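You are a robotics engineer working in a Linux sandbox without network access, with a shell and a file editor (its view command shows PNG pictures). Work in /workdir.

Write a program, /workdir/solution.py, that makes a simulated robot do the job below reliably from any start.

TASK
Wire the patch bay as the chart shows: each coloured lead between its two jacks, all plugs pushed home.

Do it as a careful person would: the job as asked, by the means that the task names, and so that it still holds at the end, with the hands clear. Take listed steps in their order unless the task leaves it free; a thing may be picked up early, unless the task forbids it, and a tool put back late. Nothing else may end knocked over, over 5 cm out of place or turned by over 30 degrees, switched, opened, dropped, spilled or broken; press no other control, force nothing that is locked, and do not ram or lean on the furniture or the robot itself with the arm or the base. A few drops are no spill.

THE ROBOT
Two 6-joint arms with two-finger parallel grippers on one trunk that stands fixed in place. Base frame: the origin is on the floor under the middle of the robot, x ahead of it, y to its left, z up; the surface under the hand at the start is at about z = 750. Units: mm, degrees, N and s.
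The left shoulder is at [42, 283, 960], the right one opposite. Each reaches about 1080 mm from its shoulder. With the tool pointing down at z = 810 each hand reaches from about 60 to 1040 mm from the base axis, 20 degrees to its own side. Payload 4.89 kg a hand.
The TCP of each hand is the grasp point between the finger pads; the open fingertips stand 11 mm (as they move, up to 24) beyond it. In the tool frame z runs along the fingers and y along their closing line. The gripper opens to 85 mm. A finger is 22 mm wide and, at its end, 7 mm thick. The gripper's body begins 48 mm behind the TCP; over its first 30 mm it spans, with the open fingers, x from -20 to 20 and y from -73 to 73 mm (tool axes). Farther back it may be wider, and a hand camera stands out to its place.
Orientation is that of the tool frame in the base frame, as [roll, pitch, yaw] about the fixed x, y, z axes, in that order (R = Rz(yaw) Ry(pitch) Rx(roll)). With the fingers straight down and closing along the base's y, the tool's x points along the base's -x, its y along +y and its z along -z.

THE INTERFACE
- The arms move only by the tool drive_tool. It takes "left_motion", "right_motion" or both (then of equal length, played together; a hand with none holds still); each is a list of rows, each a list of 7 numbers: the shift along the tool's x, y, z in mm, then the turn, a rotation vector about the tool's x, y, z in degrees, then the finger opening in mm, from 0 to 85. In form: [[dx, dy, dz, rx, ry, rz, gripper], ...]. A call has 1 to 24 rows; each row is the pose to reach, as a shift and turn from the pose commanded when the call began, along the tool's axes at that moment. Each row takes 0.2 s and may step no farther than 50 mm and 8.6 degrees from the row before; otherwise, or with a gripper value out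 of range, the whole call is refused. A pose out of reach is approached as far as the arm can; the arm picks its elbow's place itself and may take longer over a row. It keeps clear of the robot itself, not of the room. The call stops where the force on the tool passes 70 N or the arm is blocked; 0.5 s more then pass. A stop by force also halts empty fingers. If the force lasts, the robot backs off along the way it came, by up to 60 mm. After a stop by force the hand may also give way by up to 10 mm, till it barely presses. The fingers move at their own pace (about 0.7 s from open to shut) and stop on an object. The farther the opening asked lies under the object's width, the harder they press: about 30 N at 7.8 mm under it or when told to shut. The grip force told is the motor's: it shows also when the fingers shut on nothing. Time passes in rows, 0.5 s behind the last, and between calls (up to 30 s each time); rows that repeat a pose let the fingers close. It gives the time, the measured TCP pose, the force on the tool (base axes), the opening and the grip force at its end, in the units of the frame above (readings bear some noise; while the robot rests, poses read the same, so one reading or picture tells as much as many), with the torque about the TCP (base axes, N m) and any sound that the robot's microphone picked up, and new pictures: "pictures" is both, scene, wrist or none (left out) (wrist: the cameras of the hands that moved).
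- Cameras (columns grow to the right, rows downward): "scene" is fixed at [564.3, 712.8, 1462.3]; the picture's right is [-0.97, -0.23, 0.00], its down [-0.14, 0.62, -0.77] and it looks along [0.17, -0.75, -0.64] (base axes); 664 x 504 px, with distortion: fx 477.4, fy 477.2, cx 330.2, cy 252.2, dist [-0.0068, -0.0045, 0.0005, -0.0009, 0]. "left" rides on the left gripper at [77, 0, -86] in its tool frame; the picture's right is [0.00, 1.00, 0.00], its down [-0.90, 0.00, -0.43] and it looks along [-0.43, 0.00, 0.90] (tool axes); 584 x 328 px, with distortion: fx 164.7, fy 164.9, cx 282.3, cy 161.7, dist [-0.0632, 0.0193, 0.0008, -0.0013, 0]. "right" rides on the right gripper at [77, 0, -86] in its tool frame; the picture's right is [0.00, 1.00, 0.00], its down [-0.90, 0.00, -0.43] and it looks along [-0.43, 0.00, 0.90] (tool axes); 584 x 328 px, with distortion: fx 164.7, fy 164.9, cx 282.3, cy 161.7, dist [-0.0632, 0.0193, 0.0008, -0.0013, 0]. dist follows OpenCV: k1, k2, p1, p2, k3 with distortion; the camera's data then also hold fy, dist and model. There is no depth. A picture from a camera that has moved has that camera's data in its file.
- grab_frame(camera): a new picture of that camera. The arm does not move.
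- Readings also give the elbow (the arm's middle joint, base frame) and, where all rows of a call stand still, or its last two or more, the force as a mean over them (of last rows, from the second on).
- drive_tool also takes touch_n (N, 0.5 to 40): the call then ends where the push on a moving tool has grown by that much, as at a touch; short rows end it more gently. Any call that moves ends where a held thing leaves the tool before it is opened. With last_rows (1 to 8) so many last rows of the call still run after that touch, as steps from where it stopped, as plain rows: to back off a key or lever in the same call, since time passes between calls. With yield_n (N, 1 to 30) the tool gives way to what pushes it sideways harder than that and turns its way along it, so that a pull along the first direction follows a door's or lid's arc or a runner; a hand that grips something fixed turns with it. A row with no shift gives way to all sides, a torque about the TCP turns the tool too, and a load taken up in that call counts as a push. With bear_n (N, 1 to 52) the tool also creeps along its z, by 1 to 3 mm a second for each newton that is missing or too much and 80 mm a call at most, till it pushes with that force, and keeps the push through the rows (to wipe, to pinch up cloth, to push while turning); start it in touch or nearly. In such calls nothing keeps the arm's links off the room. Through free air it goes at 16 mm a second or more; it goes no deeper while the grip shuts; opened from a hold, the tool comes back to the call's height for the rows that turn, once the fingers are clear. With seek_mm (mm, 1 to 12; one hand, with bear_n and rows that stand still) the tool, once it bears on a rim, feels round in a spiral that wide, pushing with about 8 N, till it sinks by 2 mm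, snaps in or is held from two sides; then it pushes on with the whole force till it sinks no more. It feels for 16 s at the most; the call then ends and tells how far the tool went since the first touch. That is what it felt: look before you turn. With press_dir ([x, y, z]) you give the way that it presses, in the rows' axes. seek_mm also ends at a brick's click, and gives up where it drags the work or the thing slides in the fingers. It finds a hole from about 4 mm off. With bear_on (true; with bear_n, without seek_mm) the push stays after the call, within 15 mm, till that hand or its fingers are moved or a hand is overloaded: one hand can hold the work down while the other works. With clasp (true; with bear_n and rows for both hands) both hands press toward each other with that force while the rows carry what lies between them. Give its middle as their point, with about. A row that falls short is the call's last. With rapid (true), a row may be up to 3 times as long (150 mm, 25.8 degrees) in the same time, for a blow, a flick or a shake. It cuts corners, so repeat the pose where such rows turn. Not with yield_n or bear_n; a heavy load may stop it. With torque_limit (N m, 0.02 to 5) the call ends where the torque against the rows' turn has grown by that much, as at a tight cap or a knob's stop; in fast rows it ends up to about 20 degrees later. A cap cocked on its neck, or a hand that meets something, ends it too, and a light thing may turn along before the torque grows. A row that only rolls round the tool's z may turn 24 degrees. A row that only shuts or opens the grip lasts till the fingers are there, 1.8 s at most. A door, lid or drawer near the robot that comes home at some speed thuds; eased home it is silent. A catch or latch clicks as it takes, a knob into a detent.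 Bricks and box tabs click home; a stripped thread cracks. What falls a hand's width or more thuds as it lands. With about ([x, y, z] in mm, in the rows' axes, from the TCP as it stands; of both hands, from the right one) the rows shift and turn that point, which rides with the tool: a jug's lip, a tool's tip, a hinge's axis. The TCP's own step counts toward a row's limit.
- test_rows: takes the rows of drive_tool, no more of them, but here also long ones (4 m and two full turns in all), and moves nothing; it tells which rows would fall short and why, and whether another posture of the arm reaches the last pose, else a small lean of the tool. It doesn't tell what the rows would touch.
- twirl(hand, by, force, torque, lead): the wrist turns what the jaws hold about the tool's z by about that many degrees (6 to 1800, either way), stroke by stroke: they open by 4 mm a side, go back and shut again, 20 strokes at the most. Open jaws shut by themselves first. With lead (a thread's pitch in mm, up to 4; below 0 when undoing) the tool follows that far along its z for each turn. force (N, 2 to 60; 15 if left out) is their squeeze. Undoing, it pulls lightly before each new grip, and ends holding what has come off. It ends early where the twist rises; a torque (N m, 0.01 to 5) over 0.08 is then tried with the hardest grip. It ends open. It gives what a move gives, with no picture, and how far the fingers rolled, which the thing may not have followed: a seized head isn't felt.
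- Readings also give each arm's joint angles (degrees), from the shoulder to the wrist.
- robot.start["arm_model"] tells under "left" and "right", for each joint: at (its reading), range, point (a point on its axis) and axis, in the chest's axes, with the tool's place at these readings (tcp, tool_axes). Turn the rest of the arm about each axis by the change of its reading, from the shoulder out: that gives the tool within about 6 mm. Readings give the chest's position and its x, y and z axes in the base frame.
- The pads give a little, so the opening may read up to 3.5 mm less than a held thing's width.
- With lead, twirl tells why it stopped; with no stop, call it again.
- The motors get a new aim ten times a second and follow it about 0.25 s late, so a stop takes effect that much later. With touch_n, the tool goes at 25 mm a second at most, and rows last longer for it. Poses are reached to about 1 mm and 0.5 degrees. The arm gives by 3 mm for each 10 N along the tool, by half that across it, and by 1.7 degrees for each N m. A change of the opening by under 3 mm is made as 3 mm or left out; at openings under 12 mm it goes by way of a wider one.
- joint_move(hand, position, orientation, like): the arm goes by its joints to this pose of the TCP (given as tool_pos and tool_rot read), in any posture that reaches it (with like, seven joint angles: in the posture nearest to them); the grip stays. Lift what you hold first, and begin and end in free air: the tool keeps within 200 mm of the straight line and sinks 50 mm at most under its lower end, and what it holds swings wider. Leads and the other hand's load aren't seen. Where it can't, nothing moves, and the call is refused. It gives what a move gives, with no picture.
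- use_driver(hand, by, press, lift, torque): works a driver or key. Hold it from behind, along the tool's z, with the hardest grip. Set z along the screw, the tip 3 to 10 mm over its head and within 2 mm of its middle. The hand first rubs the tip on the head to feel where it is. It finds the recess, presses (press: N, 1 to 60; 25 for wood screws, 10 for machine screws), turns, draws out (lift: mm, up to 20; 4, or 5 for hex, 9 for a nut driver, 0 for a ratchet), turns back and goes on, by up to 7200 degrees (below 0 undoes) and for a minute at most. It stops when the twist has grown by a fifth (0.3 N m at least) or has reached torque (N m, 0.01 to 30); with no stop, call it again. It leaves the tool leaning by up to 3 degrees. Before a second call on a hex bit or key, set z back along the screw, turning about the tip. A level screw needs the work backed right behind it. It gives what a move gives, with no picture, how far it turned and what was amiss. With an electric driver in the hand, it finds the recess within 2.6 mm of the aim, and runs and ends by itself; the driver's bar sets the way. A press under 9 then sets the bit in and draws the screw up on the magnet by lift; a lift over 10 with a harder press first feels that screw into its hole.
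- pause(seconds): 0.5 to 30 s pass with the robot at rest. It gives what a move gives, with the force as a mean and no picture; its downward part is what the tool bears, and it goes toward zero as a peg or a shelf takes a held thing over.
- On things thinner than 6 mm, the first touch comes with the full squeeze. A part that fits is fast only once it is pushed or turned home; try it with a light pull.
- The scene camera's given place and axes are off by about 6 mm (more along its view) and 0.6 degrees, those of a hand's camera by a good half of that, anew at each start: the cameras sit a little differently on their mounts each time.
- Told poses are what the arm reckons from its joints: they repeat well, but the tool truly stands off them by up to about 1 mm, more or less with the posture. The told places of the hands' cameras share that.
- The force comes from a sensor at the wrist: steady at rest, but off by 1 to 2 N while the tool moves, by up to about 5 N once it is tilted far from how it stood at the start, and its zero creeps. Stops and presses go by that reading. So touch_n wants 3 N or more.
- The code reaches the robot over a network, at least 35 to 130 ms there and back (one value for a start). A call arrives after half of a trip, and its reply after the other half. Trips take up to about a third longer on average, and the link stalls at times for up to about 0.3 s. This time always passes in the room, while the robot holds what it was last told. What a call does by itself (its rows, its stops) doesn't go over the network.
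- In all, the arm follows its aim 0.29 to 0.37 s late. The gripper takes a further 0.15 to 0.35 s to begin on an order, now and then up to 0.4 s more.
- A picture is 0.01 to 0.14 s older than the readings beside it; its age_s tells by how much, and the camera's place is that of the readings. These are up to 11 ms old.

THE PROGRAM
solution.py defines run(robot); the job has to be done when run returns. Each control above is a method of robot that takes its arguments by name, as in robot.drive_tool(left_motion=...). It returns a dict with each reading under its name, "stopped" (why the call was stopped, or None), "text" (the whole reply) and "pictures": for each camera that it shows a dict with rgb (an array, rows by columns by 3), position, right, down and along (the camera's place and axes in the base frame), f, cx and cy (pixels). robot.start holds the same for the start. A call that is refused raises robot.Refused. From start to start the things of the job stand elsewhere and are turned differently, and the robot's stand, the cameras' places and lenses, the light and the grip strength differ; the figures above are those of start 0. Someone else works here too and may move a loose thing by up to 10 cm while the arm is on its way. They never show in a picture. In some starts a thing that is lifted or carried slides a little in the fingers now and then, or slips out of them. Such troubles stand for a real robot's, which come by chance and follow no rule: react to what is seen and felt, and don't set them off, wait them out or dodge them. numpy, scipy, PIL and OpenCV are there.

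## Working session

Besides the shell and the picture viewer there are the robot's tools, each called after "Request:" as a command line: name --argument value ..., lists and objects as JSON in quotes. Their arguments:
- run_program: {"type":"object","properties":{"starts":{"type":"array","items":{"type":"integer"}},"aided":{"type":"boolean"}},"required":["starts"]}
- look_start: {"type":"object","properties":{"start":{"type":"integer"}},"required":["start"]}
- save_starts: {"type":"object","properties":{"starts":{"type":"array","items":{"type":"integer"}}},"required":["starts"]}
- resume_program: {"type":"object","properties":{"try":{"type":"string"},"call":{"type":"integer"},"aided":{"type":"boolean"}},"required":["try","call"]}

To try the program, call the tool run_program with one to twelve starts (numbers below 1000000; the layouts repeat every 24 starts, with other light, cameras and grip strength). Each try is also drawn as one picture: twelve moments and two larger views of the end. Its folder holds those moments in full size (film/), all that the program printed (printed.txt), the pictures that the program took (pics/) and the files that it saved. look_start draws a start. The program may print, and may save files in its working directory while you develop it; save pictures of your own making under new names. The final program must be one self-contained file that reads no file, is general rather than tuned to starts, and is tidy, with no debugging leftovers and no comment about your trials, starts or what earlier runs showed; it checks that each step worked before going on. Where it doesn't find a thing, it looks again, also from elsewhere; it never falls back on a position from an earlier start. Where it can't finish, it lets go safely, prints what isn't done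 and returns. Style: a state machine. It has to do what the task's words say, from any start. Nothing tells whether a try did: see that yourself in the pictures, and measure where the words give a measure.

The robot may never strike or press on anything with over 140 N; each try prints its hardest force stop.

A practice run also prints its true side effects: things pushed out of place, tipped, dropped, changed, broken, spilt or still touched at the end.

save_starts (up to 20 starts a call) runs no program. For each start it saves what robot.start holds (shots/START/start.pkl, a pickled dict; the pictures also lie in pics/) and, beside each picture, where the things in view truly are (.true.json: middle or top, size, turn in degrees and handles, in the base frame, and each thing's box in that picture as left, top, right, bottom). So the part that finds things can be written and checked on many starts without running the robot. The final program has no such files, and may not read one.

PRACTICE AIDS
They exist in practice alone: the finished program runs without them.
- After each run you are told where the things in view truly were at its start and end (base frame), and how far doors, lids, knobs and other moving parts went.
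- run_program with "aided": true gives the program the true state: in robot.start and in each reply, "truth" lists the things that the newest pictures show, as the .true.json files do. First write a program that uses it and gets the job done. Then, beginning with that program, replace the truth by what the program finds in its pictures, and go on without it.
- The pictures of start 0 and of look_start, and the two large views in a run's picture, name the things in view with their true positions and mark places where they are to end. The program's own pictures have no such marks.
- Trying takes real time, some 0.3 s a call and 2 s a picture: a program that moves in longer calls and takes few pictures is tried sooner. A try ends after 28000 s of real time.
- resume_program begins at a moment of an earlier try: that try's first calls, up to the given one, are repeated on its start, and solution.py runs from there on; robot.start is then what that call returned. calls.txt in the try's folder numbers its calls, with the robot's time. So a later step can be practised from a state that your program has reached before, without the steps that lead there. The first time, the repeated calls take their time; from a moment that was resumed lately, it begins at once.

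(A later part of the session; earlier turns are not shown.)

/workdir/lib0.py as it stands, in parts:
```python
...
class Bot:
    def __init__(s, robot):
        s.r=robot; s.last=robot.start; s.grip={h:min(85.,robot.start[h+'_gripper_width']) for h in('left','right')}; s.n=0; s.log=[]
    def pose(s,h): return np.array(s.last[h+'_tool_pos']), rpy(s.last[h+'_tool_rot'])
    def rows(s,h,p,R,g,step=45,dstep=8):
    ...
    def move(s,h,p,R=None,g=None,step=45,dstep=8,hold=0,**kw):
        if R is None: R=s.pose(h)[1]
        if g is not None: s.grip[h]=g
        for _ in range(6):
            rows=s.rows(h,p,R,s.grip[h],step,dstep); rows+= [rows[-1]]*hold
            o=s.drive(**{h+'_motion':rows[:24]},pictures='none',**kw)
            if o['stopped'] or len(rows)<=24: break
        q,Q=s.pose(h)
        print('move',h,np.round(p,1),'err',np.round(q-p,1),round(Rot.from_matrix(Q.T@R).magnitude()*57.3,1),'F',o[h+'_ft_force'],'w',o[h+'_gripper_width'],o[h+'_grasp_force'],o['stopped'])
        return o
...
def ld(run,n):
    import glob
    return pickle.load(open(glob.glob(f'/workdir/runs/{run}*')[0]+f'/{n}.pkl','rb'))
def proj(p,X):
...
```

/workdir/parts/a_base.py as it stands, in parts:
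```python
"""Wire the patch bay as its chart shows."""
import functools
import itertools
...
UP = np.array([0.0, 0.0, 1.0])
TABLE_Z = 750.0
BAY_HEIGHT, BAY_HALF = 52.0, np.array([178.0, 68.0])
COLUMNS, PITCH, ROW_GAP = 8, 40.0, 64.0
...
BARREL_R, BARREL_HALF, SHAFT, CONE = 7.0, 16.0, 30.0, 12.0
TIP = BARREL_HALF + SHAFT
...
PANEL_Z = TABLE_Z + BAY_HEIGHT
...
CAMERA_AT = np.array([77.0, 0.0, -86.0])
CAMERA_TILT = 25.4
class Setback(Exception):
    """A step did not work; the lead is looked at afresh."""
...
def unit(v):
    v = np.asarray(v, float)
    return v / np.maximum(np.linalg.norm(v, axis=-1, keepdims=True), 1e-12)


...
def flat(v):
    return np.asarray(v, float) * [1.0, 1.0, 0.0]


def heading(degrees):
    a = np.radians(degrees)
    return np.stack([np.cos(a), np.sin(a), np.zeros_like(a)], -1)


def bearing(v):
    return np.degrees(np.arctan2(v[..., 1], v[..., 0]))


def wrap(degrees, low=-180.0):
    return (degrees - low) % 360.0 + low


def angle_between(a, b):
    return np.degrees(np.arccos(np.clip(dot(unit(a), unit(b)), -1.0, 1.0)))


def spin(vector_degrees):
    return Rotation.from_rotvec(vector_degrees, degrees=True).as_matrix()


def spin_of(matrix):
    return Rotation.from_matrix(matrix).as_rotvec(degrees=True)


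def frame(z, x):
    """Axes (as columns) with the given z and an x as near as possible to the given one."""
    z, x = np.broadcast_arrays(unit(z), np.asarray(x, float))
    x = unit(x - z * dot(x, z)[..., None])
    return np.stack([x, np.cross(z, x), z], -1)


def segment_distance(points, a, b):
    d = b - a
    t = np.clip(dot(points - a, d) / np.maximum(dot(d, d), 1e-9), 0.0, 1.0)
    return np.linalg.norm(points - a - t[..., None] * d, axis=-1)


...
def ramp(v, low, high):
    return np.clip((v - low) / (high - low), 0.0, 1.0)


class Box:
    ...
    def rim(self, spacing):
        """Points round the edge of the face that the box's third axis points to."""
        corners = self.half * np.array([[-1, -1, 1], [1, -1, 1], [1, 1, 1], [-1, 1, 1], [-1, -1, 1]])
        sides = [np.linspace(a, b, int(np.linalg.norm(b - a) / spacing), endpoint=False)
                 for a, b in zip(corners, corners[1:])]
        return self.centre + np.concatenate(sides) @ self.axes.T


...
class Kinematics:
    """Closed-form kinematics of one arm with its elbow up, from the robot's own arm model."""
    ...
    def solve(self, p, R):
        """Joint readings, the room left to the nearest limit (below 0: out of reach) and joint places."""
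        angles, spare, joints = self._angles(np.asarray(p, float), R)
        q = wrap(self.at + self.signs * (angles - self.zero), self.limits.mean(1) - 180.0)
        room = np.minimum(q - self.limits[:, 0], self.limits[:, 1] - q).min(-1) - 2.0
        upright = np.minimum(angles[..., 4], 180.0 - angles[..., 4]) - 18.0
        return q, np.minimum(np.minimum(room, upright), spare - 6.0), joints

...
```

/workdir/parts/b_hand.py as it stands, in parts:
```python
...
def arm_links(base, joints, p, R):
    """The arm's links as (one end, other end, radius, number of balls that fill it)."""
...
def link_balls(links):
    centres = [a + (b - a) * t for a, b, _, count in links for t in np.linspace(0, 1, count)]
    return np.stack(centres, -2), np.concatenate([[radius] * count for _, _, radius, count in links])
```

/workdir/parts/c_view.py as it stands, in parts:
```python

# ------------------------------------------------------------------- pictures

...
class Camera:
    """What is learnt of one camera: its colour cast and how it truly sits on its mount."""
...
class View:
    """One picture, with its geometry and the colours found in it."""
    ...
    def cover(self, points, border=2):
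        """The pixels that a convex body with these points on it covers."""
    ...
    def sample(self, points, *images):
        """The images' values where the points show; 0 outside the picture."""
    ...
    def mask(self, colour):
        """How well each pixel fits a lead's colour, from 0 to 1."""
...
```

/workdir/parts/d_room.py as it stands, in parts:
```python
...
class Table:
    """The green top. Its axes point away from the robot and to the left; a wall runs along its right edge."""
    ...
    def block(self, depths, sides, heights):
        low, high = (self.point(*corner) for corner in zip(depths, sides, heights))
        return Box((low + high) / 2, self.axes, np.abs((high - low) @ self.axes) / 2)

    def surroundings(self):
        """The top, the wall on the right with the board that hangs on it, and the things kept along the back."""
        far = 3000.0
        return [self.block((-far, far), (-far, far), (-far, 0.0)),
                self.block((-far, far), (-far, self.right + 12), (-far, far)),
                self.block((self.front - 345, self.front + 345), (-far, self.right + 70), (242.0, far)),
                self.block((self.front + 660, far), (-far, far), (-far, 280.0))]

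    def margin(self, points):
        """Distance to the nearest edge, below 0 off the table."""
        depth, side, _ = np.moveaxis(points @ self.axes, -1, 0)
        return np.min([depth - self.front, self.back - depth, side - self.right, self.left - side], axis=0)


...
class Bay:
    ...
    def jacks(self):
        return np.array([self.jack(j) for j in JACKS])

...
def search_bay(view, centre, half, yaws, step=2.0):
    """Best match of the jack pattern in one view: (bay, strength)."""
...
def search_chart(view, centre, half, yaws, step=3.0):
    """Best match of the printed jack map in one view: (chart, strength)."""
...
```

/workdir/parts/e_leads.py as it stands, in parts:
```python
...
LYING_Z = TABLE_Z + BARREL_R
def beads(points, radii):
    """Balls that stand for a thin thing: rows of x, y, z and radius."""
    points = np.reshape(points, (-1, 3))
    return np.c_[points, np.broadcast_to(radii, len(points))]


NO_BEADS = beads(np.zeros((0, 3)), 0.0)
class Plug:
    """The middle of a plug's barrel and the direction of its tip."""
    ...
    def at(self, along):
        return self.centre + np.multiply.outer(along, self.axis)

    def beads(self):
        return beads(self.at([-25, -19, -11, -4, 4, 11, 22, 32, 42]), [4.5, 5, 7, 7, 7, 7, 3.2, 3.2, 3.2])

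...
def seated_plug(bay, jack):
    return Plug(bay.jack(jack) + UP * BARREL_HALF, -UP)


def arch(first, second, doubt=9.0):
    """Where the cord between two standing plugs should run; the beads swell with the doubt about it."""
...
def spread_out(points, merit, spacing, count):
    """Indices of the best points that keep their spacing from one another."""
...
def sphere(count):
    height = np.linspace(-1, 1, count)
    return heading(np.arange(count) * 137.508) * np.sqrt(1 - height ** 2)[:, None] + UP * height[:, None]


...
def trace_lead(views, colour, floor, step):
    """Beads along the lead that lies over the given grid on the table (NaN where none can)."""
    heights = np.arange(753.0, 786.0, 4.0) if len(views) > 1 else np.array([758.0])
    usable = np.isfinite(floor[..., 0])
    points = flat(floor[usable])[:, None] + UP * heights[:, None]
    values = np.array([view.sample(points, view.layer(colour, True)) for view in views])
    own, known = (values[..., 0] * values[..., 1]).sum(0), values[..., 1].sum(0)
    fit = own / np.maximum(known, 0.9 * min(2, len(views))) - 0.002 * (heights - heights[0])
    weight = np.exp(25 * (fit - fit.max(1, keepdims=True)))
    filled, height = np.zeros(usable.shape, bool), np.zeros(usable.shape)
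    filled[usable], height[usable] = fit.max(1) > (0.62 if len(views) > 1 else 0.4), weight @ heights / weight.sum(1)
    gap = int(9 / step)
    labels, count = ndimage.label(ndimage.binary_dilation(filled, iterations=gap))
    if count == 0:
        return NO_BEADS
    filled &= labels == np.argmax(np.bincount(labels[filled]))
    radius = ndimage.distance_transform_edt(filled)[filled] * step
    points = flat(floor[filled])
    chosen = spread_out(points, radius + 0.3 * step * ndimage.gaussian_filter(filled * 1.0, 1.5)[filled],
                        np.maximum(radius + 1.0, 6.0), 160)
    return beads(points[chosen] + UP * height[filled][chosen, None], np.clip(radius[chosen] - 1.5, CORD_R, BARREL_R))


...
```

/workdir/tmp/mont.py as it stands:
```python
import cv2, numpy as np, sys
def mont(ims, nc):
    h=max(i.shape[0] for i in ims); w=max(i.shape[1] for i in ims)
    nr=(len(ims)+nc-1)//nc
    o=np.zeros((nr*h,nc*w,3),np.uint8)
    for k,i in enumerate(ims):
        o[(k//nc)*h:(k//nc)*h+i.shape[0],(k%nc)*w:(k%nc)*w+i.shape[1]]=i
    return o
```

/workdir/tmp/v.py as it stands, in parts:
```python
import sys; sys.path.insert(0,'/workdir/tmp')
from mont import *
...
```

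```bash
cd /workdir && ./py - <<'E'
s=open('parts/e_leads.py').read()
s=s.replace('''    usable = np.isfinite(floor[..., 0])
    points =''','''    usable = np.isfinite(floor[..., 0])
    usable[usable] = np.max([view.sample(flat(floor[usable]) + UP * 762.0, cv2.dilate(view.mask(colour), np.ones((21, 21))))
                             for view in views], axis=0) > 0.3
    if not usable.any():
        return NO_BEADS
    points =''')
open('parts/e_leads.py','w').write(s)
E
cat > parts/f_arm.py <<'E'


# ----------------------------------------------------------------------- arms

OPEN, NARROW, SHUT = 28.0, 20.0, 0.0


def straight(p0, R0, p1, R1, step=20.0, turn_step=6.0):
    """Poses along a straight line, without the first."""
    turn = spin_of(R0.T @ R1)
    n = int(max(1, np.ceil(np.linalg.norm(p1 - p0) / step), np.ceil(np.linalg.norm(turn) / turn_step)))
    t = np.arange(1, n + 1)[:, None] / n
    return p0 + (p1 - p0) * t, R0 @ spin(turn * t)


class Arm:
    """One arm: its latest readings, its moves and its camera."""

    def __init__(self, robot, name):
        self.robot, self.name = robot, name
        self.kinematics = Kinematics(robot.start, name)
        self.camera = Camera(name, robot.start["pictures"][name])
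        self.sounds = []
        self.read(robot.start)
        self.opening = min(85.0, self.width)
        self.parked = False

    def read(self, reply):
        self.p = np.array(reply[self.name + "_tool_pos"], float)
        self.R = Rotation.from_euler("xyz", reply[self.name + "_tool_rot"], degrees=True).as_matrix()
        self.force = np.array(reply[self.name + "_ft_force"], float)
        self.width = float(reply[self.name + "_gripper_width"])
        self.sounds += [line for line in reply.get("text", "").splitlines() if line.startswith("heard")]
        self.q, _, joints = self.kinematics.solve(self.p, self.R)
        self.links = arm_links(self.kinematics.base, joints, self.p, self.R)
        self.reply = reply  #D

    @property
    def span(self):
        """The opening of the hand's shape to reckon with."""
        return next(width for width in (14.0, NARROW, OPEN, 85.0) if width > min(self.width, 85.0) - 3.0)

    def heard(self, sound):
        return any(sound in line for line in self.sounds)

    def drive(self, rows, **options):
        """Plays the rows; gives the reason if the arm was stopped."""
        try:
            reply = self.robot.drive_tool(**{self.name + "_motion": rows}, pictures="none", **options)
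        except self.robot.Refused as refusal:
            raise Setback(f"a move was refused: {refusal}") from refusal
        self.parked = False
        before = len(self.sounds)  #D
        self.read(reply)
        if len(self.sounds) > before: note("    sound", self.sounds[before:])  #D
        return reply["stopped"]

    def row(self, shift, turn):
        """A row for a shift and a turn given in base axes."""
        return [*map(float, self.R.T @ shift), *map(float, self.R.T @ turn), float(self.opening)]

    def follow(self, places, axes, **options):
        """Goes through the poses; gives the reason if the arm was stopped."""
        poses = list(zip(places, axes))
        while poses:
            poses = list(zip(*straight(self.p, self.R, *poses[0], 45.0, 8.0))) + poses[1:]
            batch, poses = poses[:24], poses[24:]
            stopped = self.drive([self.row(p - self.p, spin_of(R @ self.R.T)) for p, R in batch], **options)
            if stopped:
                return stopped
            if np.linalg.norm(self.p - batch[-1][0]) > 20:
                return "the arm fell short"
        return None

    def move(self, places, axes, **options):
        stopped = self.follow(places, axes, **options)
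        if stopped:
            raise Setback(stopped)

    def line(self, p, R=None, step=15.0, **options):
        self.move(*straight(self.p, self.R, p, self.R if R is None else R, step), **options)

    def creep(self, places, axes, limit):
        """Goes slowly through the poses, and gives up where something resists with the given force."""
        poses = list(zip(places, axes))
        for _ in range(3):
            before = self.force
            stopped = self.follow(*zip(*poses), touch_n=limit)
            if not stopped:
                return
            note("    creep stop", stopped[:90], (self.force - before).round(1), self.p.round())  #D
            if "force" not in stopped:
                break
            nearest = np.argmin([np.linalg.norm(p - self.p) + 2 * np.linalg.norm(spin_of(R @ self.R.T)) for p, R in poses])
            poses = poses[nearest:]
        raise Setback(stopped)

    def settle(self, p, R):
        """Takes out what is left between the measured pose and the wanted one."""
        for _ in range(2):
            if np.linalg.norm(self.p - p) < 0.5 and np.linalg.norm(spin_of(self.R.T @ R)) < 0.5:
                return
            self.line(p, R)

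    def grip(self, opening):
        if opening != self.opening:
            self.opening = opening
            self.drive([self.row(np.zeros(3), np.zeros(3))] * 3)
E
cat > parts/g_space.py <<'E'


# ------------------------------------------------------------ room to move in

BLOCKED = 1000.0


def penalty(gap, berth, limit=0.0):
    """Nothing for a gap that exceeds the limit by the berth, BLOCKED and more for one under the limit."""
    return 6.0 * ramp(gap, limit + berth, limit) ** 2 + (gap < limit) * (BLOCKED + 10.0 * (limit - gap))


class Clutter:
    """Beads that the hand must not touch, and beads of standing cords, which give way."""

    def __init__(self, rigid, soft):
        self.rigid, self.soft = np.concatenate([NO_BEADS, *rigid]), np.concatenate([NO_BEADS, *soft])
        self.tree = cKDTree(np.concatenate([self.rigid[:, :3], self.soft[:, :3], [[0.0, 0.0, -1e4]]]))

    def plus(self, rigid=(), soft=()):
        return Clutter([self.rigid, *rigid], [self.soft, *soft])

    def distance(self, points, most):
        return np.minimum(self.tree.query(points, distance_upper_bound=most)[0], most)


class Space:
    """Everything that the arms must keep clear of, and what it costs to come near it."""

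    def __init__(self, arms, table):
        self.arms, self.table = arms, table
        self.bay = self.chart = None
        self.lying = {}
        self.seated = {}
        self.loose = {}

    def jacks_of(self, colour):
        return [jack for jack, holder in self.seated.items() if holder == colour]

    def fixtures(self):
        """The bay and the chart; until they are found, a block over the middle of the table stands in for them."""
        if self.bay is None or self.chart is None:
            table = self.table
            return [table.block((table.front + 120, table.back), (table.right + 200, table.left - 200), (0.0, 280.0))]
        return [self.bay.box(), self.chart.box(12.0)]

    def clutter(self, without=None):
        rigid = [lead.beads for colour, lead in self.lying.items() if colour != without]
        soft = []
        for colour in set(self.seated.values()) - {without}:
            plugs = [seated_plug(self.bay, jack) for jack in self.jacks_of(colour)]
            rigid += [plug.beads()[:6] for plug in plugs]
            if len(plugs) == 1 and colour in self.loose:
                plugs.append(self.loose[colour])
                rigid.append(self.loose[colour].beads())
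            if len(plugs) == 2:
                soft.append(arch(*plugs))
        return Clutter(rigid, soft)

    def cost(self, arm, p, R, opening, clutter, berth=6.0, load=NO_BEADS):
        """The cost of each tool pose; `load` are the beads of a carried lead, in tool axes."""
        shape = np.broadcast_shapes(p.shape[:-1], R.shape[:-2])
        p, R = np.broadcast_to(p, shape + (3,)).reshape(-1, 3), np.broadcast_to(R, shape + (3, 3)).reshape(-1, 3, 3)
        _, room, joints = arm.kinematics.solve(p, R)
        cost = 2.0 * ramp(room, 15.0, 0.0) ** 2 + (room < 0) * (BLOCKED - 10.0 * room)
        reachable = np.flatnonzero(room >= 0)
        for k in range(0, len(reachable), 500):
            part = reachable[k:k + 500]
            cost[part] += (self._arm_cost(arm, p[part], R[part], joints[part], clutter)
                           + self._hand_cost(p[part], R[part], hand_shape(opening), clutter, berth)
                           + self._load_cost(p[part], R[part], load, clutter))
        return cost.reshape(shape)

    def _arm_cost(self, arm, p, R, joints, clutter):
        balls, radii = link_balls(arm_links(arm.kinematics.base, joints, p, R))
        gap = np.min([box.distance(balls) - radii for box in self.table.surroundings() + self.fixtures()], axis=(0, 2))
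        hand = np.stack([p - 20 * R[..., 2], p - 90 * R[..., 2], p + R @ (CAMERA_AT - [10, 0, 10])], 1)
        own = segment_distance(hand, joints[:, None, 0], joints[:, None, 1]).min(1) - 100.0
        other = next(a for a in self.arms if a is not arm)
        body = np.concatenate([link_balls(other.links)[0], [other.p, other.p - 80 * other.R[:, 2], other.p + other.R @ CAMERA_AT]])
        apart = cKDTree(body).query(np.concatenate([balls[:, 5:], hand], 1), distance_upper_bound=190.0)[0].min(1) - 125.0
        leads = (clutter.distance(balls[:, -13:], 90.0) - radii[-13:]).min(1)
        return penalty(np.min([gap, own, apart], axis=0), 22.0, 6.0) + 2 * ramp(leads, 30.0, 0.0) + 10 * ramp(leads, 5.0, -20.0)

    def _hand_cost(self, p, R, shape, clutter, berth):
        corners = p[:, None] + shape.corners @ R.transpose(0, 2, 1)
        cost = penalty(corners[..., 2].min(1) - TABLE_Z, max(berth - 6.0, 0.01))
        middle = p - 55 * R[..., 2]
        gap = np.full(len(p), shape.FAR)
        for box in self.table.surroundings()[1:] + self.fixtures():
            near = box.distance(middle) < 135 + berth
            gap[near] = np.minimum(gap[near], box.distance(corners[near]).min(1, initial=shape.FAR))

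        def gaps(things):
            inside = np.all((things[:, :3] > middle.min(0) - 170) & (things[:, :3] < middle.max(0) + 170), axis=1)
            local = (things[inside, :3] - p[:, None]).astype(np.float32) @ R.astype(np.float32)
            return shape.distance(local) - things[inside, 3], things[inside, 3]

        rims = beads(np.concatenate([box.rim(10.0) for box in self.fixtures()]), 0.0)
        cost += penalty(np.minimum(gap, gaps(rims)[0].min(1, initial=shape.FAR)), berth, 0.5)
        cost += penalty(gaps(clutter.rigid)[0].min(1, initial=shape.FAR), 2.0 + berth, -1.0)
        soft, radii = gaps(clutter.soft)
        return cost + (np.maximum(berth - soft, 0.0) / (2.0 + 1.5 * radii + berth)).sum(1)

    def _load_cost(self, p, R, load, clutter):
        if len(load) == 0:
            return 0.0
        points = p[:, None] + load[:, :3] @ R.transpose(0, 2, 1)
        points = np.concatenate([points, points - UP * load[:, 3:]], 1)
        gap = np.min([box.distance(points) for box in self.table.surroundings()[1:] + self.fixtures()]
                     + [clutter.distance(points, 40.0) - 6.0, points[..., 2] - TABLE_Z], axis=0)
        return 0.4 * ramp(gap, 28.0, 0.0).sum(1) + 3.0 * ramp(self.table.margin(points).min(1), 20.0, -60.0)

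    def route(self, arm, p, R, load=NO_BEADS, without=None, pace=1.0):
        """Poses that take the arm through free air to the given one."""
        clutter, kinematics, chance = self.clutter(without), arm.kinematics, np.random.default_rng(1)
        ends = [arm.q, kinematics.solve(p, R)[0]]

        def price(places, axes):
            return self.cost(arm, places, axes, arm.span, clutter, 16.0, load)

        def sweep(a, b, step, turn_step):
            places, axes = kinematics.pose(np.linspace(a, b, 121))
            turns = np.degrees(np.linalg.norm(np.diff(axes, axis=0), axis=(1, 2)) / np.sqrt(2))
            run = np.r_[0.0, np.cumsum(np.maximum(np.linalg.norm(np.diff(places, axis=0), axis=1) / step, turns / turn_step))]
            t = np.interp(np.linspace(0, run[-1], int(run[-1]) + 2)[1:], run, np.linspace(0, 1, 121))
            return kinematics.pose(a + (b - a) * t[:, None])

        excused = price(arm.p, arm.R)

        @functools.lru_cache(maxsize=None)
        def leg(i, j):
            places, axes = sweep(nodes[i], nodes[j], 18.0, 6.0)
            cost = price(places, axes)
            if i == 0 and excused >= BLOCKED:
                cost = np.where((np.linalg.norm(places - arm.p, axis=1) < 90) & (cost < excused + 15), cost % BLOCKED / 20, cost)
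            return cost.sum() + 0.06 * len(cost), cost.max()

        def stopovers(q, count):
            place, axes = kinematics.pose(q)
            shifted = np.array([place + UP * up - axes[:, 2] * back for up in (0, 50, 110, 200) for back in (0, 60, 120)][1:])
            tries = np.concatenate([kinematics.solve(shifted, np.broadcast_to(axes, (len(shifted), 3, 3)))[0],
                                    q + chance.uniform([-15, -35, -15, -25, -15, -30], [15, 0, 30, 25, 15, 30], (40, 6))])
            merit = -price(*kinematics.pose(tries)) - np.abs(tries - q).max(1) / 40
            return tries[merit > -BLOCKED][spread_out(kinematics.pose(tries)[0][merit > -BLOCKED], merit[merit > -BLOCKED], 60.0, count)]

        nodes, best = ends, (0, 1)
        if leg(0, 1)[1] > 0.3:
            leaving, arriving = stopovers(ends[0], 7), stopovers(ends[1], 7)
            nodes = ends + list(leaving) + list(arriving)
            firsts = sorted([0, *range(2, 2 + len(leaving))], key=lambda i: leg(0, i)[0] if i else 0.0)
            lasts = sorted([1, *range(2 + len(leaving), len(nodes))], key=lambda j: leg(j, 1)[0] if j > 1 else 0.0)
            lowest = leg(0, 1)[0]
            for i, j in itertools.product(firsts, lasts):
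                total = (leg(0, i)[0] if i else 0.0) + (leg(j, 1)[0] if j > 1 else 0.0)
                if total + np.abs(nodes[i] - nodes[j]).max() / 100 < lowest - 0.5 and total + leg(i, j)[0] < lowest:
                    lowest, best = total + leg(i, j)[0], tuple(dict.fromkeys((0, i, j, 1)))
        legs = list(zip(best, best[1:]))
        note("    route", arm.name, best, [np.round(leg(i, j), 1).tolist() for i, j in legs])  #D
        if max(leg(i, j)[1] for i, j in legs) >= BLOCKED:
            raise Setback("no free way was found")
        places, axes = map(np.concatenate, zip(*(sweep(nodes[i], nodes[j], 40.0 * pace, 7.4 * pace) for i, j in legs)))
        places[-1], axes[-1] = p, R
        return places, axes

    def viewpoint(self, arm, points, distances, elevations, taken=(), clutter=None):
        """A pose from which the hand camera shows the points, unlike the views taken: (cost, place, axes)."""
        clutter = clutter or self.clutter()
        points = points[spread_out(points, np.linalg.norm(points - points.mean(0), axis=1), np.ptp(points, axis=0).max() / 4, 12)]
        target = points.mean(0)
        around = np.array([heading(azimuth) * np.cos(np.radians(elevation)) + UP * np.sin(np.radians(elevation))
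                           for azimuth in np.arange(0.0, 360.0, 20.0) for elevation in elevations])
        eyes = target + np.concatenate([around * distance for distance in distances])
        sight = unit(target - eyes)
        R = frame(sight, UP)[:, None] @ spin(UP * np.arange(0.0, 360.0, 45.0)[:, None]) @ spin([0.0, CAMERA_TILT - 18.0, 0.0])
        p = eyes[:, None] - R @ CAMERA_AT

        local = ((points - p[..., None, :]) @ R - CAMERA_AT) @ CAMERA_AXES
        x, y = np.abs(local[..., 0] / local[..., 2]), local[..., 1] / local[..., 2]
        framed = (x < 1.3) & (y > -0.88) & (y < np.minimum(0.8, 0.55 * np.maximum(x - 0.2, 0.0)))
        ways = unit(eyes[:, None] - points)
        before = points[:, None] + ways[:, :, None] * np.arange(16.0, 130.0, 6.0)[:, None]
        behind = points[:, None] - ways[:, :, None] * np.arange(0.0, 240.0, 15.0)[:, None]
        hidden = 0.7 * ramp(clutter.distance(before, 20.0).min(-1), 14.0, 6.0)
        if self.bay is not None and self.chart is not None:
            on_chart = (self.chart.box(5.0).distance(behind) < 0) & (behind[..., 2] > TABLE_Z)
            hidden = np.max([hidden, on_chart.any(-1), *((box.distance(before) < 0).any(-1) for box in self.fixtures())], axis=0)
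        cost = 10.0 * (1 - framed * (1 - hidden[:, None])).mean(-1) + np.linalg.norm(eyes - target, axis=1)[:, None] / 60
        cost += np.abs(arm.kinematics.solve(p, R)[0] - arm.q).max(-1) / 90
        for view in taken:
            place, axes = view.pose()
            apart = angle_between(sight, target - place)
            cost += 7.0 * ramp(np.minimum(apart, 180 - apart), 65.0, 5.0)[:, None] ** 2
            cost += ramp(angle_between(R[..., 1], axes[:, 0]), 90.0, 0.0)
        cost += self.cost(arm, p, R, OPEN, clutter, 18.0)
        best = np.unravel_index(np.argmin(cost), cost.shape)
        return cost[best], p[best], R[best]

    def rest_pose(self, arm):
        """Drawn back with the fingers down, as far from the middle of the table as the room allows."""
        middle = self.table.point(self.table.front + 200, (self.table.left + self.table.right) / 2)
        ahead = heading(bearing(middle - arm.kinematics.base) + np.arange(-75.0, 76.0, 5.0))
        p = flat(arm.kinematics.base) + 400 * ahead + UP * 1130.0
        R = frame(-UP, -ahead)
        cost = self.cost(arm, p, R, 85.0, self.clutter(), 30.0) - np.linalg.norm(p - middle, axis=1) / 100
        cost += 5.0 * ramp(np.abs(bearing(ahead)), 35.0, 55.0)
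        return p[np.argmin(cost)], R[np.argmin(cost)]

    def mark(self, view, looker=None):
        """Notes which pixels of a view show an arm, the chart or the bay."""
        directions = sphere(30)
        for arm in self.arms:
            if arm is not looker:
                for a, b, radius, _ in arm.links + [(arm.p, arm.p - 150 * arm.R[:, 2], 45.0, 0)]:
                    body = np.linspace(a, b, 5)[:, None] + radius * directions
                    view.clear *= 1 - view.cover(body.reshape(-1, 3))
        if self.chart is not None:
            view.on_chart = view.cover(self.chart.box(4.0).rim(10.0))
        if self.bay is not None:
            top = self.bay.box().rim(10.0)
            view.on_bay = view.cover(np.concatenate([top, top - UP * BAY_HEIGHT]), 1)
        return view
E
cat > parts/h_plan.py <<'E'


# --------------------------------------------------------------------- grasps

PAD_CORNER = np.array([-11.0, 0.0, 23.7])
SLANTS = {35.0: 0.0, 45.0: 1.0, 28.0: 1.0}
LEANS = np.arange(0.0, 360.0, 15.0)
SKIM = 8.0
HOVER = 75.0
PLUG_GAP = 42.0


def grasp_pose(centre, axis, inward, slant, depth):
    """The pose that pinches a rod with the tool's z at `slant` to it and a pad's corner `depth` past its axis."""
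    s = np.radians(slant)
    R = frame(axis * np.cos(s) + inward * np.sin(s), axis)
    return centre + inward * depth + axis * (11.0 - 22.0 * np.sin(s)) - R @ PAD_CORNER, R


def backed_off(p, R, share=1.0):
    """Where the hand stands before it goes in for a grasp, and after it has let go."""
    return p + share * (20.0 * UP - 45.0 * R[..., 2])


def approach_cost(space, arm, p, R, opening, clutter, berth=6.0):
    return np.max([space.cost(arm, backed_off(p, R, share), R, opening, clutter, berth) for share in (0.0, 0.3, 0.65, 1.0)], axis=0)


class Hold:
    """How a plug sits in the hand."""

    def __init__(self, slant, depth):
        p, R = grasp_pose(np.zeros(3), -UP, heading(0.0), slant, depth)
        self.centre, self.axis = -R.T @ p, -R.T @ UP

    @property
    def tip(self):
        return self.centre + TIP * self.axis

    def plug(self, arm):
        return Plug(arm.p + arm.R @ self.centre, arm.R @ self.axis)

    def upright(self, tips, leans):
        """Poses that hold the plug upright with its tip at the given places, the hand leaning the given ways."""
        R = frame(-UP, heading(leans)) @ frame(self.axis, [1.0, 0.0, 0.0]).T
        return tips - R @ self.tip, R


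@dataclasses.dataclass
class Grasp:
    """One way to pinch a plug or, where there is no plug, a cord."""
    arm: Arm
    plug: Plug
    centre: np.ndarray
    axis: np.ndarray
    inward: np.ndarray
    slant: float
    depth: float
    opening: float = OPEN
    mirrored: bool = False
    cost: float = 0.0

    def pose(self):
        p, R = grasp_pose(self.centre, self.axis, self.inward, self.slant, self.depth)
        return p, R * [-1.0, -1.0, 1.0] if self.mirrored else R

    def onto(self, plug):
        """The same grasp on the plug as it was seen anew."""
        axis = plug.axis * np.sign(self.axis @ self.plug.axis)
        depth = min(self.depth, plug.centre[2] - TABLE_Z - 1.0) if self.inward[2] < -0.9 else self.depth
        return dataclasses.replace(self, plug=plug, centre=plug.centre, axis=axis, inward=frame(axis, self.inward)[:, 0], depth=depth)


def feasible(space, grasps, clutter):
    """Those of one arm's grasps that can be reached, with their costs; the fingers open less where room is short."""
    p, R = map(np.array, zip(*(grasp.pose() for grasp in grasps)))
    wide, narrow = (approach_cost(space, grasps[0].arm, p, R, opening, clutter) for opening in (OPEN, NARROW))
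    return [dataclasses.replace(grasp, opening=OPEN if a <= b else NARROW, cost=grasp.cost + min(a, b))
            for grasp, a, b in zip(grasps, wide, narrow + 2.0) if min(a, b) < BLOCKED]


def beside(own, centre, axis, ahead, behind):
    """A lead's beads without those that belong between the fingers."""
    return own[segment_distance(own[:, :3], centre + ahead * axis, centre - behind * axis) > 9.0]


def wiring_grasps(space, arm, plug, clutter, slants=SLANTS):
    """Grasps from which the plug can be pushed into a jack."""
    down = frame(plug.axis, [1e-3, 0.0, -1.0])[:, 0]
    ways = [(down, 6.0, 0.5)] + [(spin(plug.axis * roll) @ down, 9.0, 0.0) for roll in LEANS]
    return feasible(space, [Grasp(arm, plug, plug.centre, plug.axis, inward, slant, depth, cost=extra + SLANTS[slant])
                            for slant in slants for inward, depth, extra in ways], clutter)


def carrying_grasps(space, arm, lead, others):
    """Grasps by which a lead on the table can be laid somewhere else."""
    rods = [(plug, plug.centre, plug.axis, 0.0) for plug in lead.plugs]
    cord = lead.cord[lead.cord[:, 3] < 4.5, :3]
    for point in cord[::2]:
        near = flat(cord[np.linalg.norm(cord - point, axis=1) < 17.0] - point)
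        _, spread, axes = np.linalg.svd(near - near.mean(0))
        if len(near) > 3 and spread[1] < 0.3 * spread[0] and np.linalg.norm(near.mean(0)) < 5.0:
            rods.append((None, point, axes[0], 3.0))
    found = []
    for plug, centre, axis, extra in rods:
        down = frame(axis, -UP)[:, 0]
        depth = min(centre[2] - TABLE_Z - 1.0, 9.0 if plug else 13.0)
        extra += 0.0 if plug else 3.0 * ramp(depth, 8.0, 2.0)
        grasps = [Grasp(arm, plug, centre, sign * axis, down, slant, depth, mirrored=mirrored, cost=extra + abs(slant - 65.0) / 40)
                  for sign in (1, -1) for slant, mirrored in ((32, False), (42, False), (55, False), (70, False), (90, False), (58, True), (72, True))]
        own = beside(lead.beads, centre, axis, *((TIP, 60.0) if plug else (28.0, 28.0)))
        found += feasible(space, grasps, others.plus([own]))
    return found


# ------------------------------------------------------- plans at the patch bay

def seating_cost(space, arm, hold, jack, clutter, heights):
    """For each lean, the cost of coming down over the jack, pushing the plug home and letting go."""
    p, R = hold.upright(space.bay.jack(jack) - UP * SHAFT, LEANS)
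    coming = [space.cost(arm, p + UP * height, R, 14.0, clutter) for height in heights]
    return approach_cost(space, arm, p, R, NARROW, clutter) + 0.5 * np.max(coming, axis=0)


class Transfer:
    """The cheapest ways to skim a lead's second plug to its jack, round the leads that already stand."""

    def __init__(self, space, arm, hold, anchor, jack, clutter):
        self.hold = hold
        bay = space.bay
        cells = bay.jack(anchor) + np.array([bay.axes @ [PITCH / 2 * i, ROW_GAP / 4 * j, 0.0]
                                             for i in range(-15, 16) for j in range(-9, 10)])
        reach = max(115.0, np.linalg.norm(bay.jack(jack) - bay.jack(anchor)) + 25.0)
        self.cells = cells = cells[np.linalg.norm(cells - bay.jack(anchor), axis=1) < reach]
        first = seated_plug(bay, anchor)
        clutter = clutter.plus([first.beads()[:6]], [beads(first.at(-np.arange(35.0, 100.0, 10.0)), 4.0)])
        final = seating_cost(space, arm, hold, jack, clutter, [SHAFT])
        self.to_go = np.full((len(cells), len(LEANS)), np.inf)
        if final.min() >= BLOCKED:
            return
        toward = angle_between(heading(LEANS), (bay.jack(anchor) - cells)[:, None] + 1e-6 * UP)
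        cost = space.cost(arm, *hold.upright(cells[:, None] + UP * SKIM, LEANS), 14.0, clutter) + 5.0 * ramp(toward, 90.0, 20.0)
        cost += 25.0 * ramp(np.linalg.norm(cells - bay.jack(anchor), axis=1), 32.0, 16.0)[:, None]
        for colour in set(space.seated.values()):
            ends = [bay.jack(j) for j in space.jacks_of(colour)]
            if len(ends) == 2:
                cost += (25.0 * ramp(segment_distance(cells, *ends), 24.0, 13.0))[:, None]
        index = np.arange(cost.size).reshape(cost.shape)
        a, b = np.array(list(cKDTree(cells).query_pairs(27.0))).T
        steps = np.linalg.norm(cells[a] - cells[b], axis=1)[:, None] / 20.0 * np.ones(len(LEANS))
        starts = np.r_[index[a].ravel(), index.ravel()]
        ends = np.r_[index[b].ravel(), np.roll(index, 1, axis=1).ravel()]
        weights = np.r_[steps.ravel(), np.full(cost.size, 0.8)] * (0.2 + 0.15 * (cost.ravel()[starts] + cost.ravel()[ends]))
        free = np.maximum(cost.ravel()[starts], cost.ravel()[ends]) < BLOCKED
        goal, landing = self.cell(bay.jack(jack)), final < BLOCKED
        graph = sparse.coo_matrix((np.r_[weights[free], 0.01 + (final + 0.5 * cost[goal])[landing]],
                                   (np.r_[starts[free], index[goal, landing]], np.r_[ends[free], [cost.size] * landing.sum()])),
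                                  shape=(cost.size + 1,) * 2)
        to_go, self.onward = csgraph.dijkstra(graph.tocsr(), False, cost.size, return_predecessors=True)
        self.to_go = to_go[:-1].reshape(cost.shape) + 0.5 * cost

    def cell(self, points):
        return np.argmin(np.linalg.norm(flat(self.cells - points[..., None, :]), axis=-1), axis=-1)

    def path(self, cell, lean):
        """The tip's places and the leans from the given state to the jack."""
        states = [cell * len(LEANS) + lean]
        while self.onward[states[-1]] != self.to_go.size:
            states.append(self.onward[states[-1]])
        cells, leans = np.divmod(states, len(LEANS))
        return self.cells[cells] + UP * SKIM, LEANS[leans]


def lean_of(R, axis):
    """The way the hand leans once the plug it holds has been turned upright."""
    swing = unit(np.cross(axis, -UP)) * angle_between(axis, -UP)
    return bearing(spin(swing) @ -R[:, 2])


def nearest_lean(degrees):
    return np.rint(degrees / 15.0).astype(int) % len(LEANS)


def lift_for(plug):
    """The shift that takes a loose plug off the panel, or out of a jack, so that it can be turned upright."""
    way = -plug.axis if plug.axis[2] < -0.8 else UP
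    return way * max(PANEL_Z + SKIM + TIP - plug.centre[2], 4.0) / way[2]


class Options:
    """What it costs to wire a lead, by arm, slant, first jack, the hand's lean and where the second plug then lands."""

    def __init__(self, space, colour, jacks):
        self.jacks = jacks
        clutter = space.clutter(colour)
        landings = PLUG_GAP * heading(LEANS)[:, None] + np.r_[[np.zeros(3)], 14.0 * heading(np.arange(0.0, 360.0, 60.0))]
        twist = np.abs(wrap(LEANS[:, None] - LEANS)) / 60.0
        self.first, self.second = {}, {}
        for jack, other in (jacks, jacks[::-1]):
            spots = space.bay.jack(jack) + landings
            follow_up = []
            for arm in space.arms:
                transfer = Transfer(space, arm, Hold(35.0, 9.0), jack, other, clutter)
                to_go = np.minimum(transfer.to_go[transfer.cell(spots)], 60.0)
                follow_up.append((to_go[:, :, None] + twist).min(-1).mean(1).T)
                for slant in SLANTS:
                    self.first[arm, slant, jack] = seating_cost(space, arm, Hold(slant, 6.0), jack, clutter, [SHAFT, 65.0, SHAFT + HOVER])
            column = spots[:, 0, None] + UP * np.arange(20.0, 150.0, 15.0)[:, None]
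            crowded = 10.0 * ramp(clutter.distance(column, 40.0).min(1), 30.0, 8.0)
            off_panel = 2.0 * ramp(space.bay.box().distance(spots[:, 0] - UP * 20.0), -12.0, 0.0)
            for arm, own in zip(space.arms, follow_up):
                self.second[arm, jack] = np.minimum(own, np.min(follow_up, axis=0) + 2.0) + crowded + off_panel

    def best(self, arm, slant, side):
        """(cost, jack, lean) with the second plug hanging `side` degrees round from the way the hand leans."""
        leans = np.arange(len(LEANS))
        costs = np.array([self.first[arm, slant, jack] + self.second[arm, jack][leans, nearest_lean(LEANS + side)]
                          for jack in self.jacks])
        row, lean = np.unravel_index(np.argmin(costs), costs.shape)
        return costs[row, lean], self.jacks[row], LEANS[lean]


def side_of(grasp, lead):
    """Where the rest of the lead hangs when the grasped plug is upright, in degrees round from the hand's lean."""
    others = [plug.centre for plug in lead.plugs if np.linalg.norm(plug.centre - grasp.centre) > 8.0]
    way = (others[0] if others else lead.middle) - grasp.centre
    outward = -grasp.inward
    return np.degrees(np.arctan2(way @ np.cross(outward, grasp.axis), way @ outward))


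# ------------------------------------------------------------ laying a lead down

def shifted(points, pivot, turns, targets):
    """The points after each turn about the vertical through the pivot, with the pivot moved over each target."""
    return flat(targets)[:, None] + UP * pivot[2] + (points - pivot) @ turns.transpose(0, 2, 1)


def leading_plugs(lead):
    """The lead's plugs; where they were not made out, a guess at one from its stout end."""
    if lead.plugs:
        return lead.plugs
    stout = np.average(lead.beads[:, :3], axis=0, weights=lead.beads[:, 3] ** 4)
    return [Plug(flat(stout) + UP * LYING_Z, flat(stout - lead.middle))]


def free_places(space, colour, options):
    """Turns and targets that lay the lead in the clear, and their costs; with options, of wiring it from there."""
    table, lead, clutter = space.table, space.lying[colour], space.clutter(colour)
    pivot = lead.middle
    spots = np.array([table.point(depth, side) for depth in np.arange(table.front + 45, table.front + 480, 25.0)
                      for side in np.arange(table.right + 150, table.left - 60, 40.0)])
    turns, targets = np.tile(spin(UP * LEANS[:, None]), (len(spots), 1, 1)), np.repeat(spots, len(LEANS), axis=0)
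    sketch = lead.beads[spread_out(lead.beads[:, :3], np.linalg.norm(lead.beads[:, :3] - pivot, axis=1), 25.0, 20), :3]
    points = shifted(flat(sketch) + UP * LYING_Z, pivot, turns, targets)
    gap = np.min([box.distance(points) for box in space.fixtures()] + [table.margin(points) - 10.0], axis=(0, 2))
    gap[gap > 14.0] = np.minimum(gap[gap > 14.0], clutter.distance(points[gap > 14.0], 70.0).min(1) - 15.0)
    cost = penalty(gap, 35.0, 14.0) + np.linalg.norm(flat(targets - pivot), axis=1) / 400
    turns, targets, cost = turns[cost < BLOCKED], targets[cost < BLOCKED], cost[cost < BLOCKED]
    if options is None:
        along, across, _ = ((targets - space.bay.centre) @ space.bay.axes).T
        return turns, targets, cost + 6.0 * ramp(np.abs(along), 330.0, 230.0) * (across < 0)
    ready = np.full(len(cost), BLOCKED)
    for arm, plug in itertools.product(space.arms, leading_plugs(lead)):
        grasp = Grasp(arm, plug, flat(plug.centre) + UP * LYING_Z, unit(flat(plug.axis)), -UP, 35.0, 6.0)
        wiring = options.best(arm, grasp.slant, side_of(grasp, lead))[0]
        open_to = np.flatnonzero(ready > wiring)
        centres = shifted(grasp.centre[None], pivot, turns[open_to], targets[open_to])[:, 0]
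        axes = turns[open_to] @ grasp.axis
        taking = np.mean([np.minimum(space.cost(arm, *grasp_pose(centres + 10.0 * UP, axes @ spin(UP * swing), -UP, 35.0, 6.0), OPEN, clutter, 12.0),
                                     BLOCKED if swing == 0 else 12.0) for swing in (-18.0, 0.0, 18.0)], axis=0)
        ready[open_to] = np.minimum(ready[open_to], wiring + taking)
    return turns, targets, cost + ready


def plan_move(space, colour, options):
    """The best way to lay a lead somewhere else: (cost, grasp, place, axes), the last two for letting go."""
    lead, others = space.lying[colour], space.clutter(colour)
    turns, targets, costs = free_places(space, colour, options)
    order = np.argsort(costs)[:400]
    turns, targets, costs = turns[order], targets[order], costs[order]
    best = (np.inf, None, None, None)
    for arm in space.arms:
        grasps = sorted(carrying_grasps(space, arm, lead, others), key=lambda grasp: grasp.cost)
        for grasp in grasps[:14]:
            if len(costs) == 0 or grasp.cost + costs[0] > best[0]:
                break
            laid = grasp.onto(Plug(flat(grasp.centre) + UP * LYING_Z, flat(grasp.plug.axis))) if grasp.plug else grasp
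            p, R = laid.pose()
            places, axes = shifted(p[None] + 1.5 * UP, lead.middle, turns, targets)[:, 0], turns @ R
            total = grasp.cost + costs + np.maximum(*(space.cost(arm, places + UP * height, axes, OPEN, others) for height in (0.0, 110.0)))
            k = np.argmin(total)
            if total[k] < best[0]:
                best = (total[k], grasp, places[k], axes[k])
    return best
E
sed -i 's/^import functools$/import dataclasses\nimport functools/' parts/a_base.py
cat > dev.py <<'E'
import glob,sys,pickle,json,time
def note(*a): print(*a)
for f in sorted(glob.glob('/workdir/parts/*.py')): exec(compile(open(f).read(),f,'exec'))
sys.path.insert(0,'/workdir/tmp')
from mont import mont
np.set_printoptions(suppress=True,linewidth=160)
def start_views(s):
    st=pickle.load(open(f'/workdir/shots/{s}/start.pkl','rb'))
    return st,[View(Camera(n,st['pictures'][n]),st['pictures'][n],None if n=='scene' else 85) for n in ('scene','left','right')]
def ld(run,n): return pickle.load(open(glob.glob(f'/workdir/runs/{run}*')[0]+f'/{n}.pkl','rb'))
def bgr(v): return np.ascontiguousarray((np.clip(v.rgb,0,1)*255).astype(np.uint8)[...,::-1])
class Fake:
    def __init__(s,st): s.start=st
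def put(arm,p,R):
    arm.read({arm.name+'_tool_pos':p,arm.name+'_tool_rot':Rotation.from_matrix(R).as_euler('xyz',degrees=True),arm.name+'_ft_force':[0,0,0],arm.name+'_gripper_width':28})
def fake_space(s):
    st,vs=start_views(s); T=Table(vs); V=vs[0]; arms=[Arm(Fake(st),n) for n in ('left','right')]; sp=Space(arms,T)
    sp.chart=search_chart(V,T.point(T.front+400,(T.left+T.right)/2),360,bearing(T.axes[:,0])-90+np.arange(-40,41,2.))[0]
    sp.bay=search_bay(V,T.point(T.front+280,(T.left+T.right)/2),300,bearing(T.axes[:,0])-90+np.arange(-35,36,1.))[0]
    sp.mark(V)
    for a in arms: put(a,*sp.rest_pose(a))
    return sp,V,sp.chart.read(V)
E
cat > tmp/t1.py <<'E'
from dev import *
for s in map(int,sys.argv[1:]):
    sp,V,w=fake_space(s); print('start',s,[a.p.round() for a in sp.arms],[a.q.round() for a in sp.arms])
    for order in (['red','blue','yellow','green','white','purple','orange'],['blue','red','yellow','white','green','orange','purple'],['orange','purple','green','white','yellow','red','blue'],['purple','orange','white','green','yellow','blue','red']):
        sp.seated={}; out=[]; t=time.time()
        for c in order:
            o=Options(sp,c,w[c])
            b=min(((*o.best(a,sl,side),a.name[0],sl,side) for a in sp.arms for sl in SLANTS for side in (-90,90)),key=lambda x:x[0]+SLANTS[x[4]])
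            out.append(f'{c[:3]} {b[0]:.0f} {b[3]}{"OI"[b[1][0]]} {wrap(b[2]-sp.bay.yaw):.0f}/{b[4]:.0f}/{b[5]}')
            for j in w[c]: sp.seated[j]=c
        print('  ',' | '.join(out),round(time.time()-t,1))
E
./py tmp/t1.py 14 2 3 23
```

```text
start 14 [array([ 398.,  634., 1130.]), array([ 460., -438., 1130.])] [array([-52., -16., 105.,  90.,  90., -20.]), array([-22., -16., 105.,  90.,  90., -20.])]
   red 2 lI -155/35/-90 | blu 6 rI -155/35/90 | yel 2 rO 10/35/-90 | gre 5 rO -5/35/90 | whi 8 rO 10/35/90 | pur 2 rO -20/35/-90 | ora 9 rO -20/28/90 3.0
   blu 2 rI -20/35/90 | red 5 lI -95/35/90 | yel 2 rO 10/35/-90 | whi 2 rO -5/35/-90 | gre 34 rO 10/28/90 | ora 2 rI -20/35/90 | pur 30 rO -5/28/90 3.2
   ora 2 rO -170/35/90 | pur 7 rO -155/35/-90 | gre 2 lI -155/35/-90 | whi 27 lO -110/45/-90 | yel 2 lO -155/35/90 | red 2 lI -155/35/-90 | blu 27 lO 175/28/-90 3.2
   pur 2 rI -155/35/-90 | ora 9 rO -20/28/90 | whi 1 lO -170/35/90 | gre 4 lO 175/35/90 | yel 2 lO -155/35/90 | blu 2 lO 175/35/90 | red 7 lO -170/35/-90 3.2
start 2 [array([ 396.,  637., 1130.]), array([ 438., -289., 1130.])] [array([-52., -16., 105.,  90.,  90., -20.]), array([ -0., -16., 105.,  90.,  90., -20.])]
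   red 2 lI -160/35/-90 | blu 7 rI -145/35/90 | yel 2 rO -10/35/-90 | gre 5 rO -10/35/90 | whi 9 rO 5/35/90 | pur 4 rO -55/35/90 | ora 19 rO -55/35/90 3.1
   blu 2 lO 155/35/90 | red 5 lI -100/35/90 | yel 2 rO -10/35/-90 | whi 2 rO -10/35/-90 | gre 45 rI -10/35/90 | ora 3 rO -55/28/-90 | pur 41 rO 5/28/90 3.1
   ora 2 rO -160/35/90 | pur 7 rO -160/35/-90 | gre 2 lI -160/35/-90 | whi 21 lO -115/45/-90 | yel 2 lO -160/35/90 | red 2 lI -160/35/-90 | blu 26 lO -175/28/-90 3.1
   pur 2 rI -160/35/-90 | ora 19 rO -55/35/90 | whi 2 lO -175/35/90 | gre 4 lO 170/35/90 | yel 2 lO -160/35/90 | blu 2 lO 155/35/90 | red 6 lO -160/35/-90 3.1
start 3 [array([ 392.,  197., 1130.]), array([ 400., -210., 1130.])] [array([ 14., -16., 105.,  90.,  90., -20.]), array([ 12., -16., 105.,  90.,  90., -20.])]
   red 2 lI -158/35/-90 | blu 5 lO 37/35/-90 | yel 2 lO 22/35/-90 | gre 3 lI 22/35/90 | whi 7 lO 22/35/90 | pur 2 lO 22/35/-90 | ora 5 lO 37/35/-90 2.8
   blu 2 lO 157/35/90 | red 5 lO 142/28/90 | yel 2 lO 22/35/-90 | whi 2 lI 7/35/90 | gre 8 lI -8/35/90 | ora 2 lI -23/35/90 | pur 9 lI -38/35/90 2.7
   ora 2 lO 157/35/90 | pur 5 lO 142/35/90 | gre 2 lI -158/35/-90 | whi 7 lO 112/35/-90 | yel 2 lO -158/35/90 | red 2 lI -158/35/-90 | blu 19 lI -143/35/-90 2.8
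   pur 2 lI -158/35/-90 | ora 5 lI -143/35/-90 | whi 2 lO -173/35/90 | gre 4 lO 172/35/90 | yel 2 lO -158/35/90 | blu 2 lO 157/35/90 | red 5 lO 142/28/90 2.8
start 23 [array([ 395.,  638., 1130.]), array([ 425., -257., 1130.])] [array([-53., -16., 105.,  90.,  90., -20.]), array([  5., -16., 105.,  90.,  90., -20.])]
   red 2 lI -156/35/-90 | blu 8 rO -21/35/90 | yel 2 rO -21/35/-90 | gre 6 rO -21/35/90 | whi 10 rO -6/45/90 | pur 2 rO -21/35/-90 | ora 8 rO -21/28/90 2.9
   blu 2 lO 174/35/90 | red 5 lI -96/35/90 | yel 2 rO -21/35/-90 | whi 2 rO -21/35/-90 | gre 54 rO -111/35/90 | ora 2 rI -21/35/90 | pur 32 rO -6/28/90 2.9
   ora 2 rI -21/35/90 | pur 8 lO -156/35/-90 | gre 2 lI -156/35/-90 | whi 26 lI -96/35/-90 | yel 2 lO -156/35/90 | red 2 lI -156/35/-90 | blu 27 lO 174/28/-90 2.9
   pur 2 lO -156/35/90 | ora 8 rI -96/35/-90 | whi 1 lO -171/35/90 | gre 3 lO 174/35/90 | yel 2 lO -156/35/90 | blu 2 lO 174/35/90 | red 7 lO -171/35/-90 2.9
```

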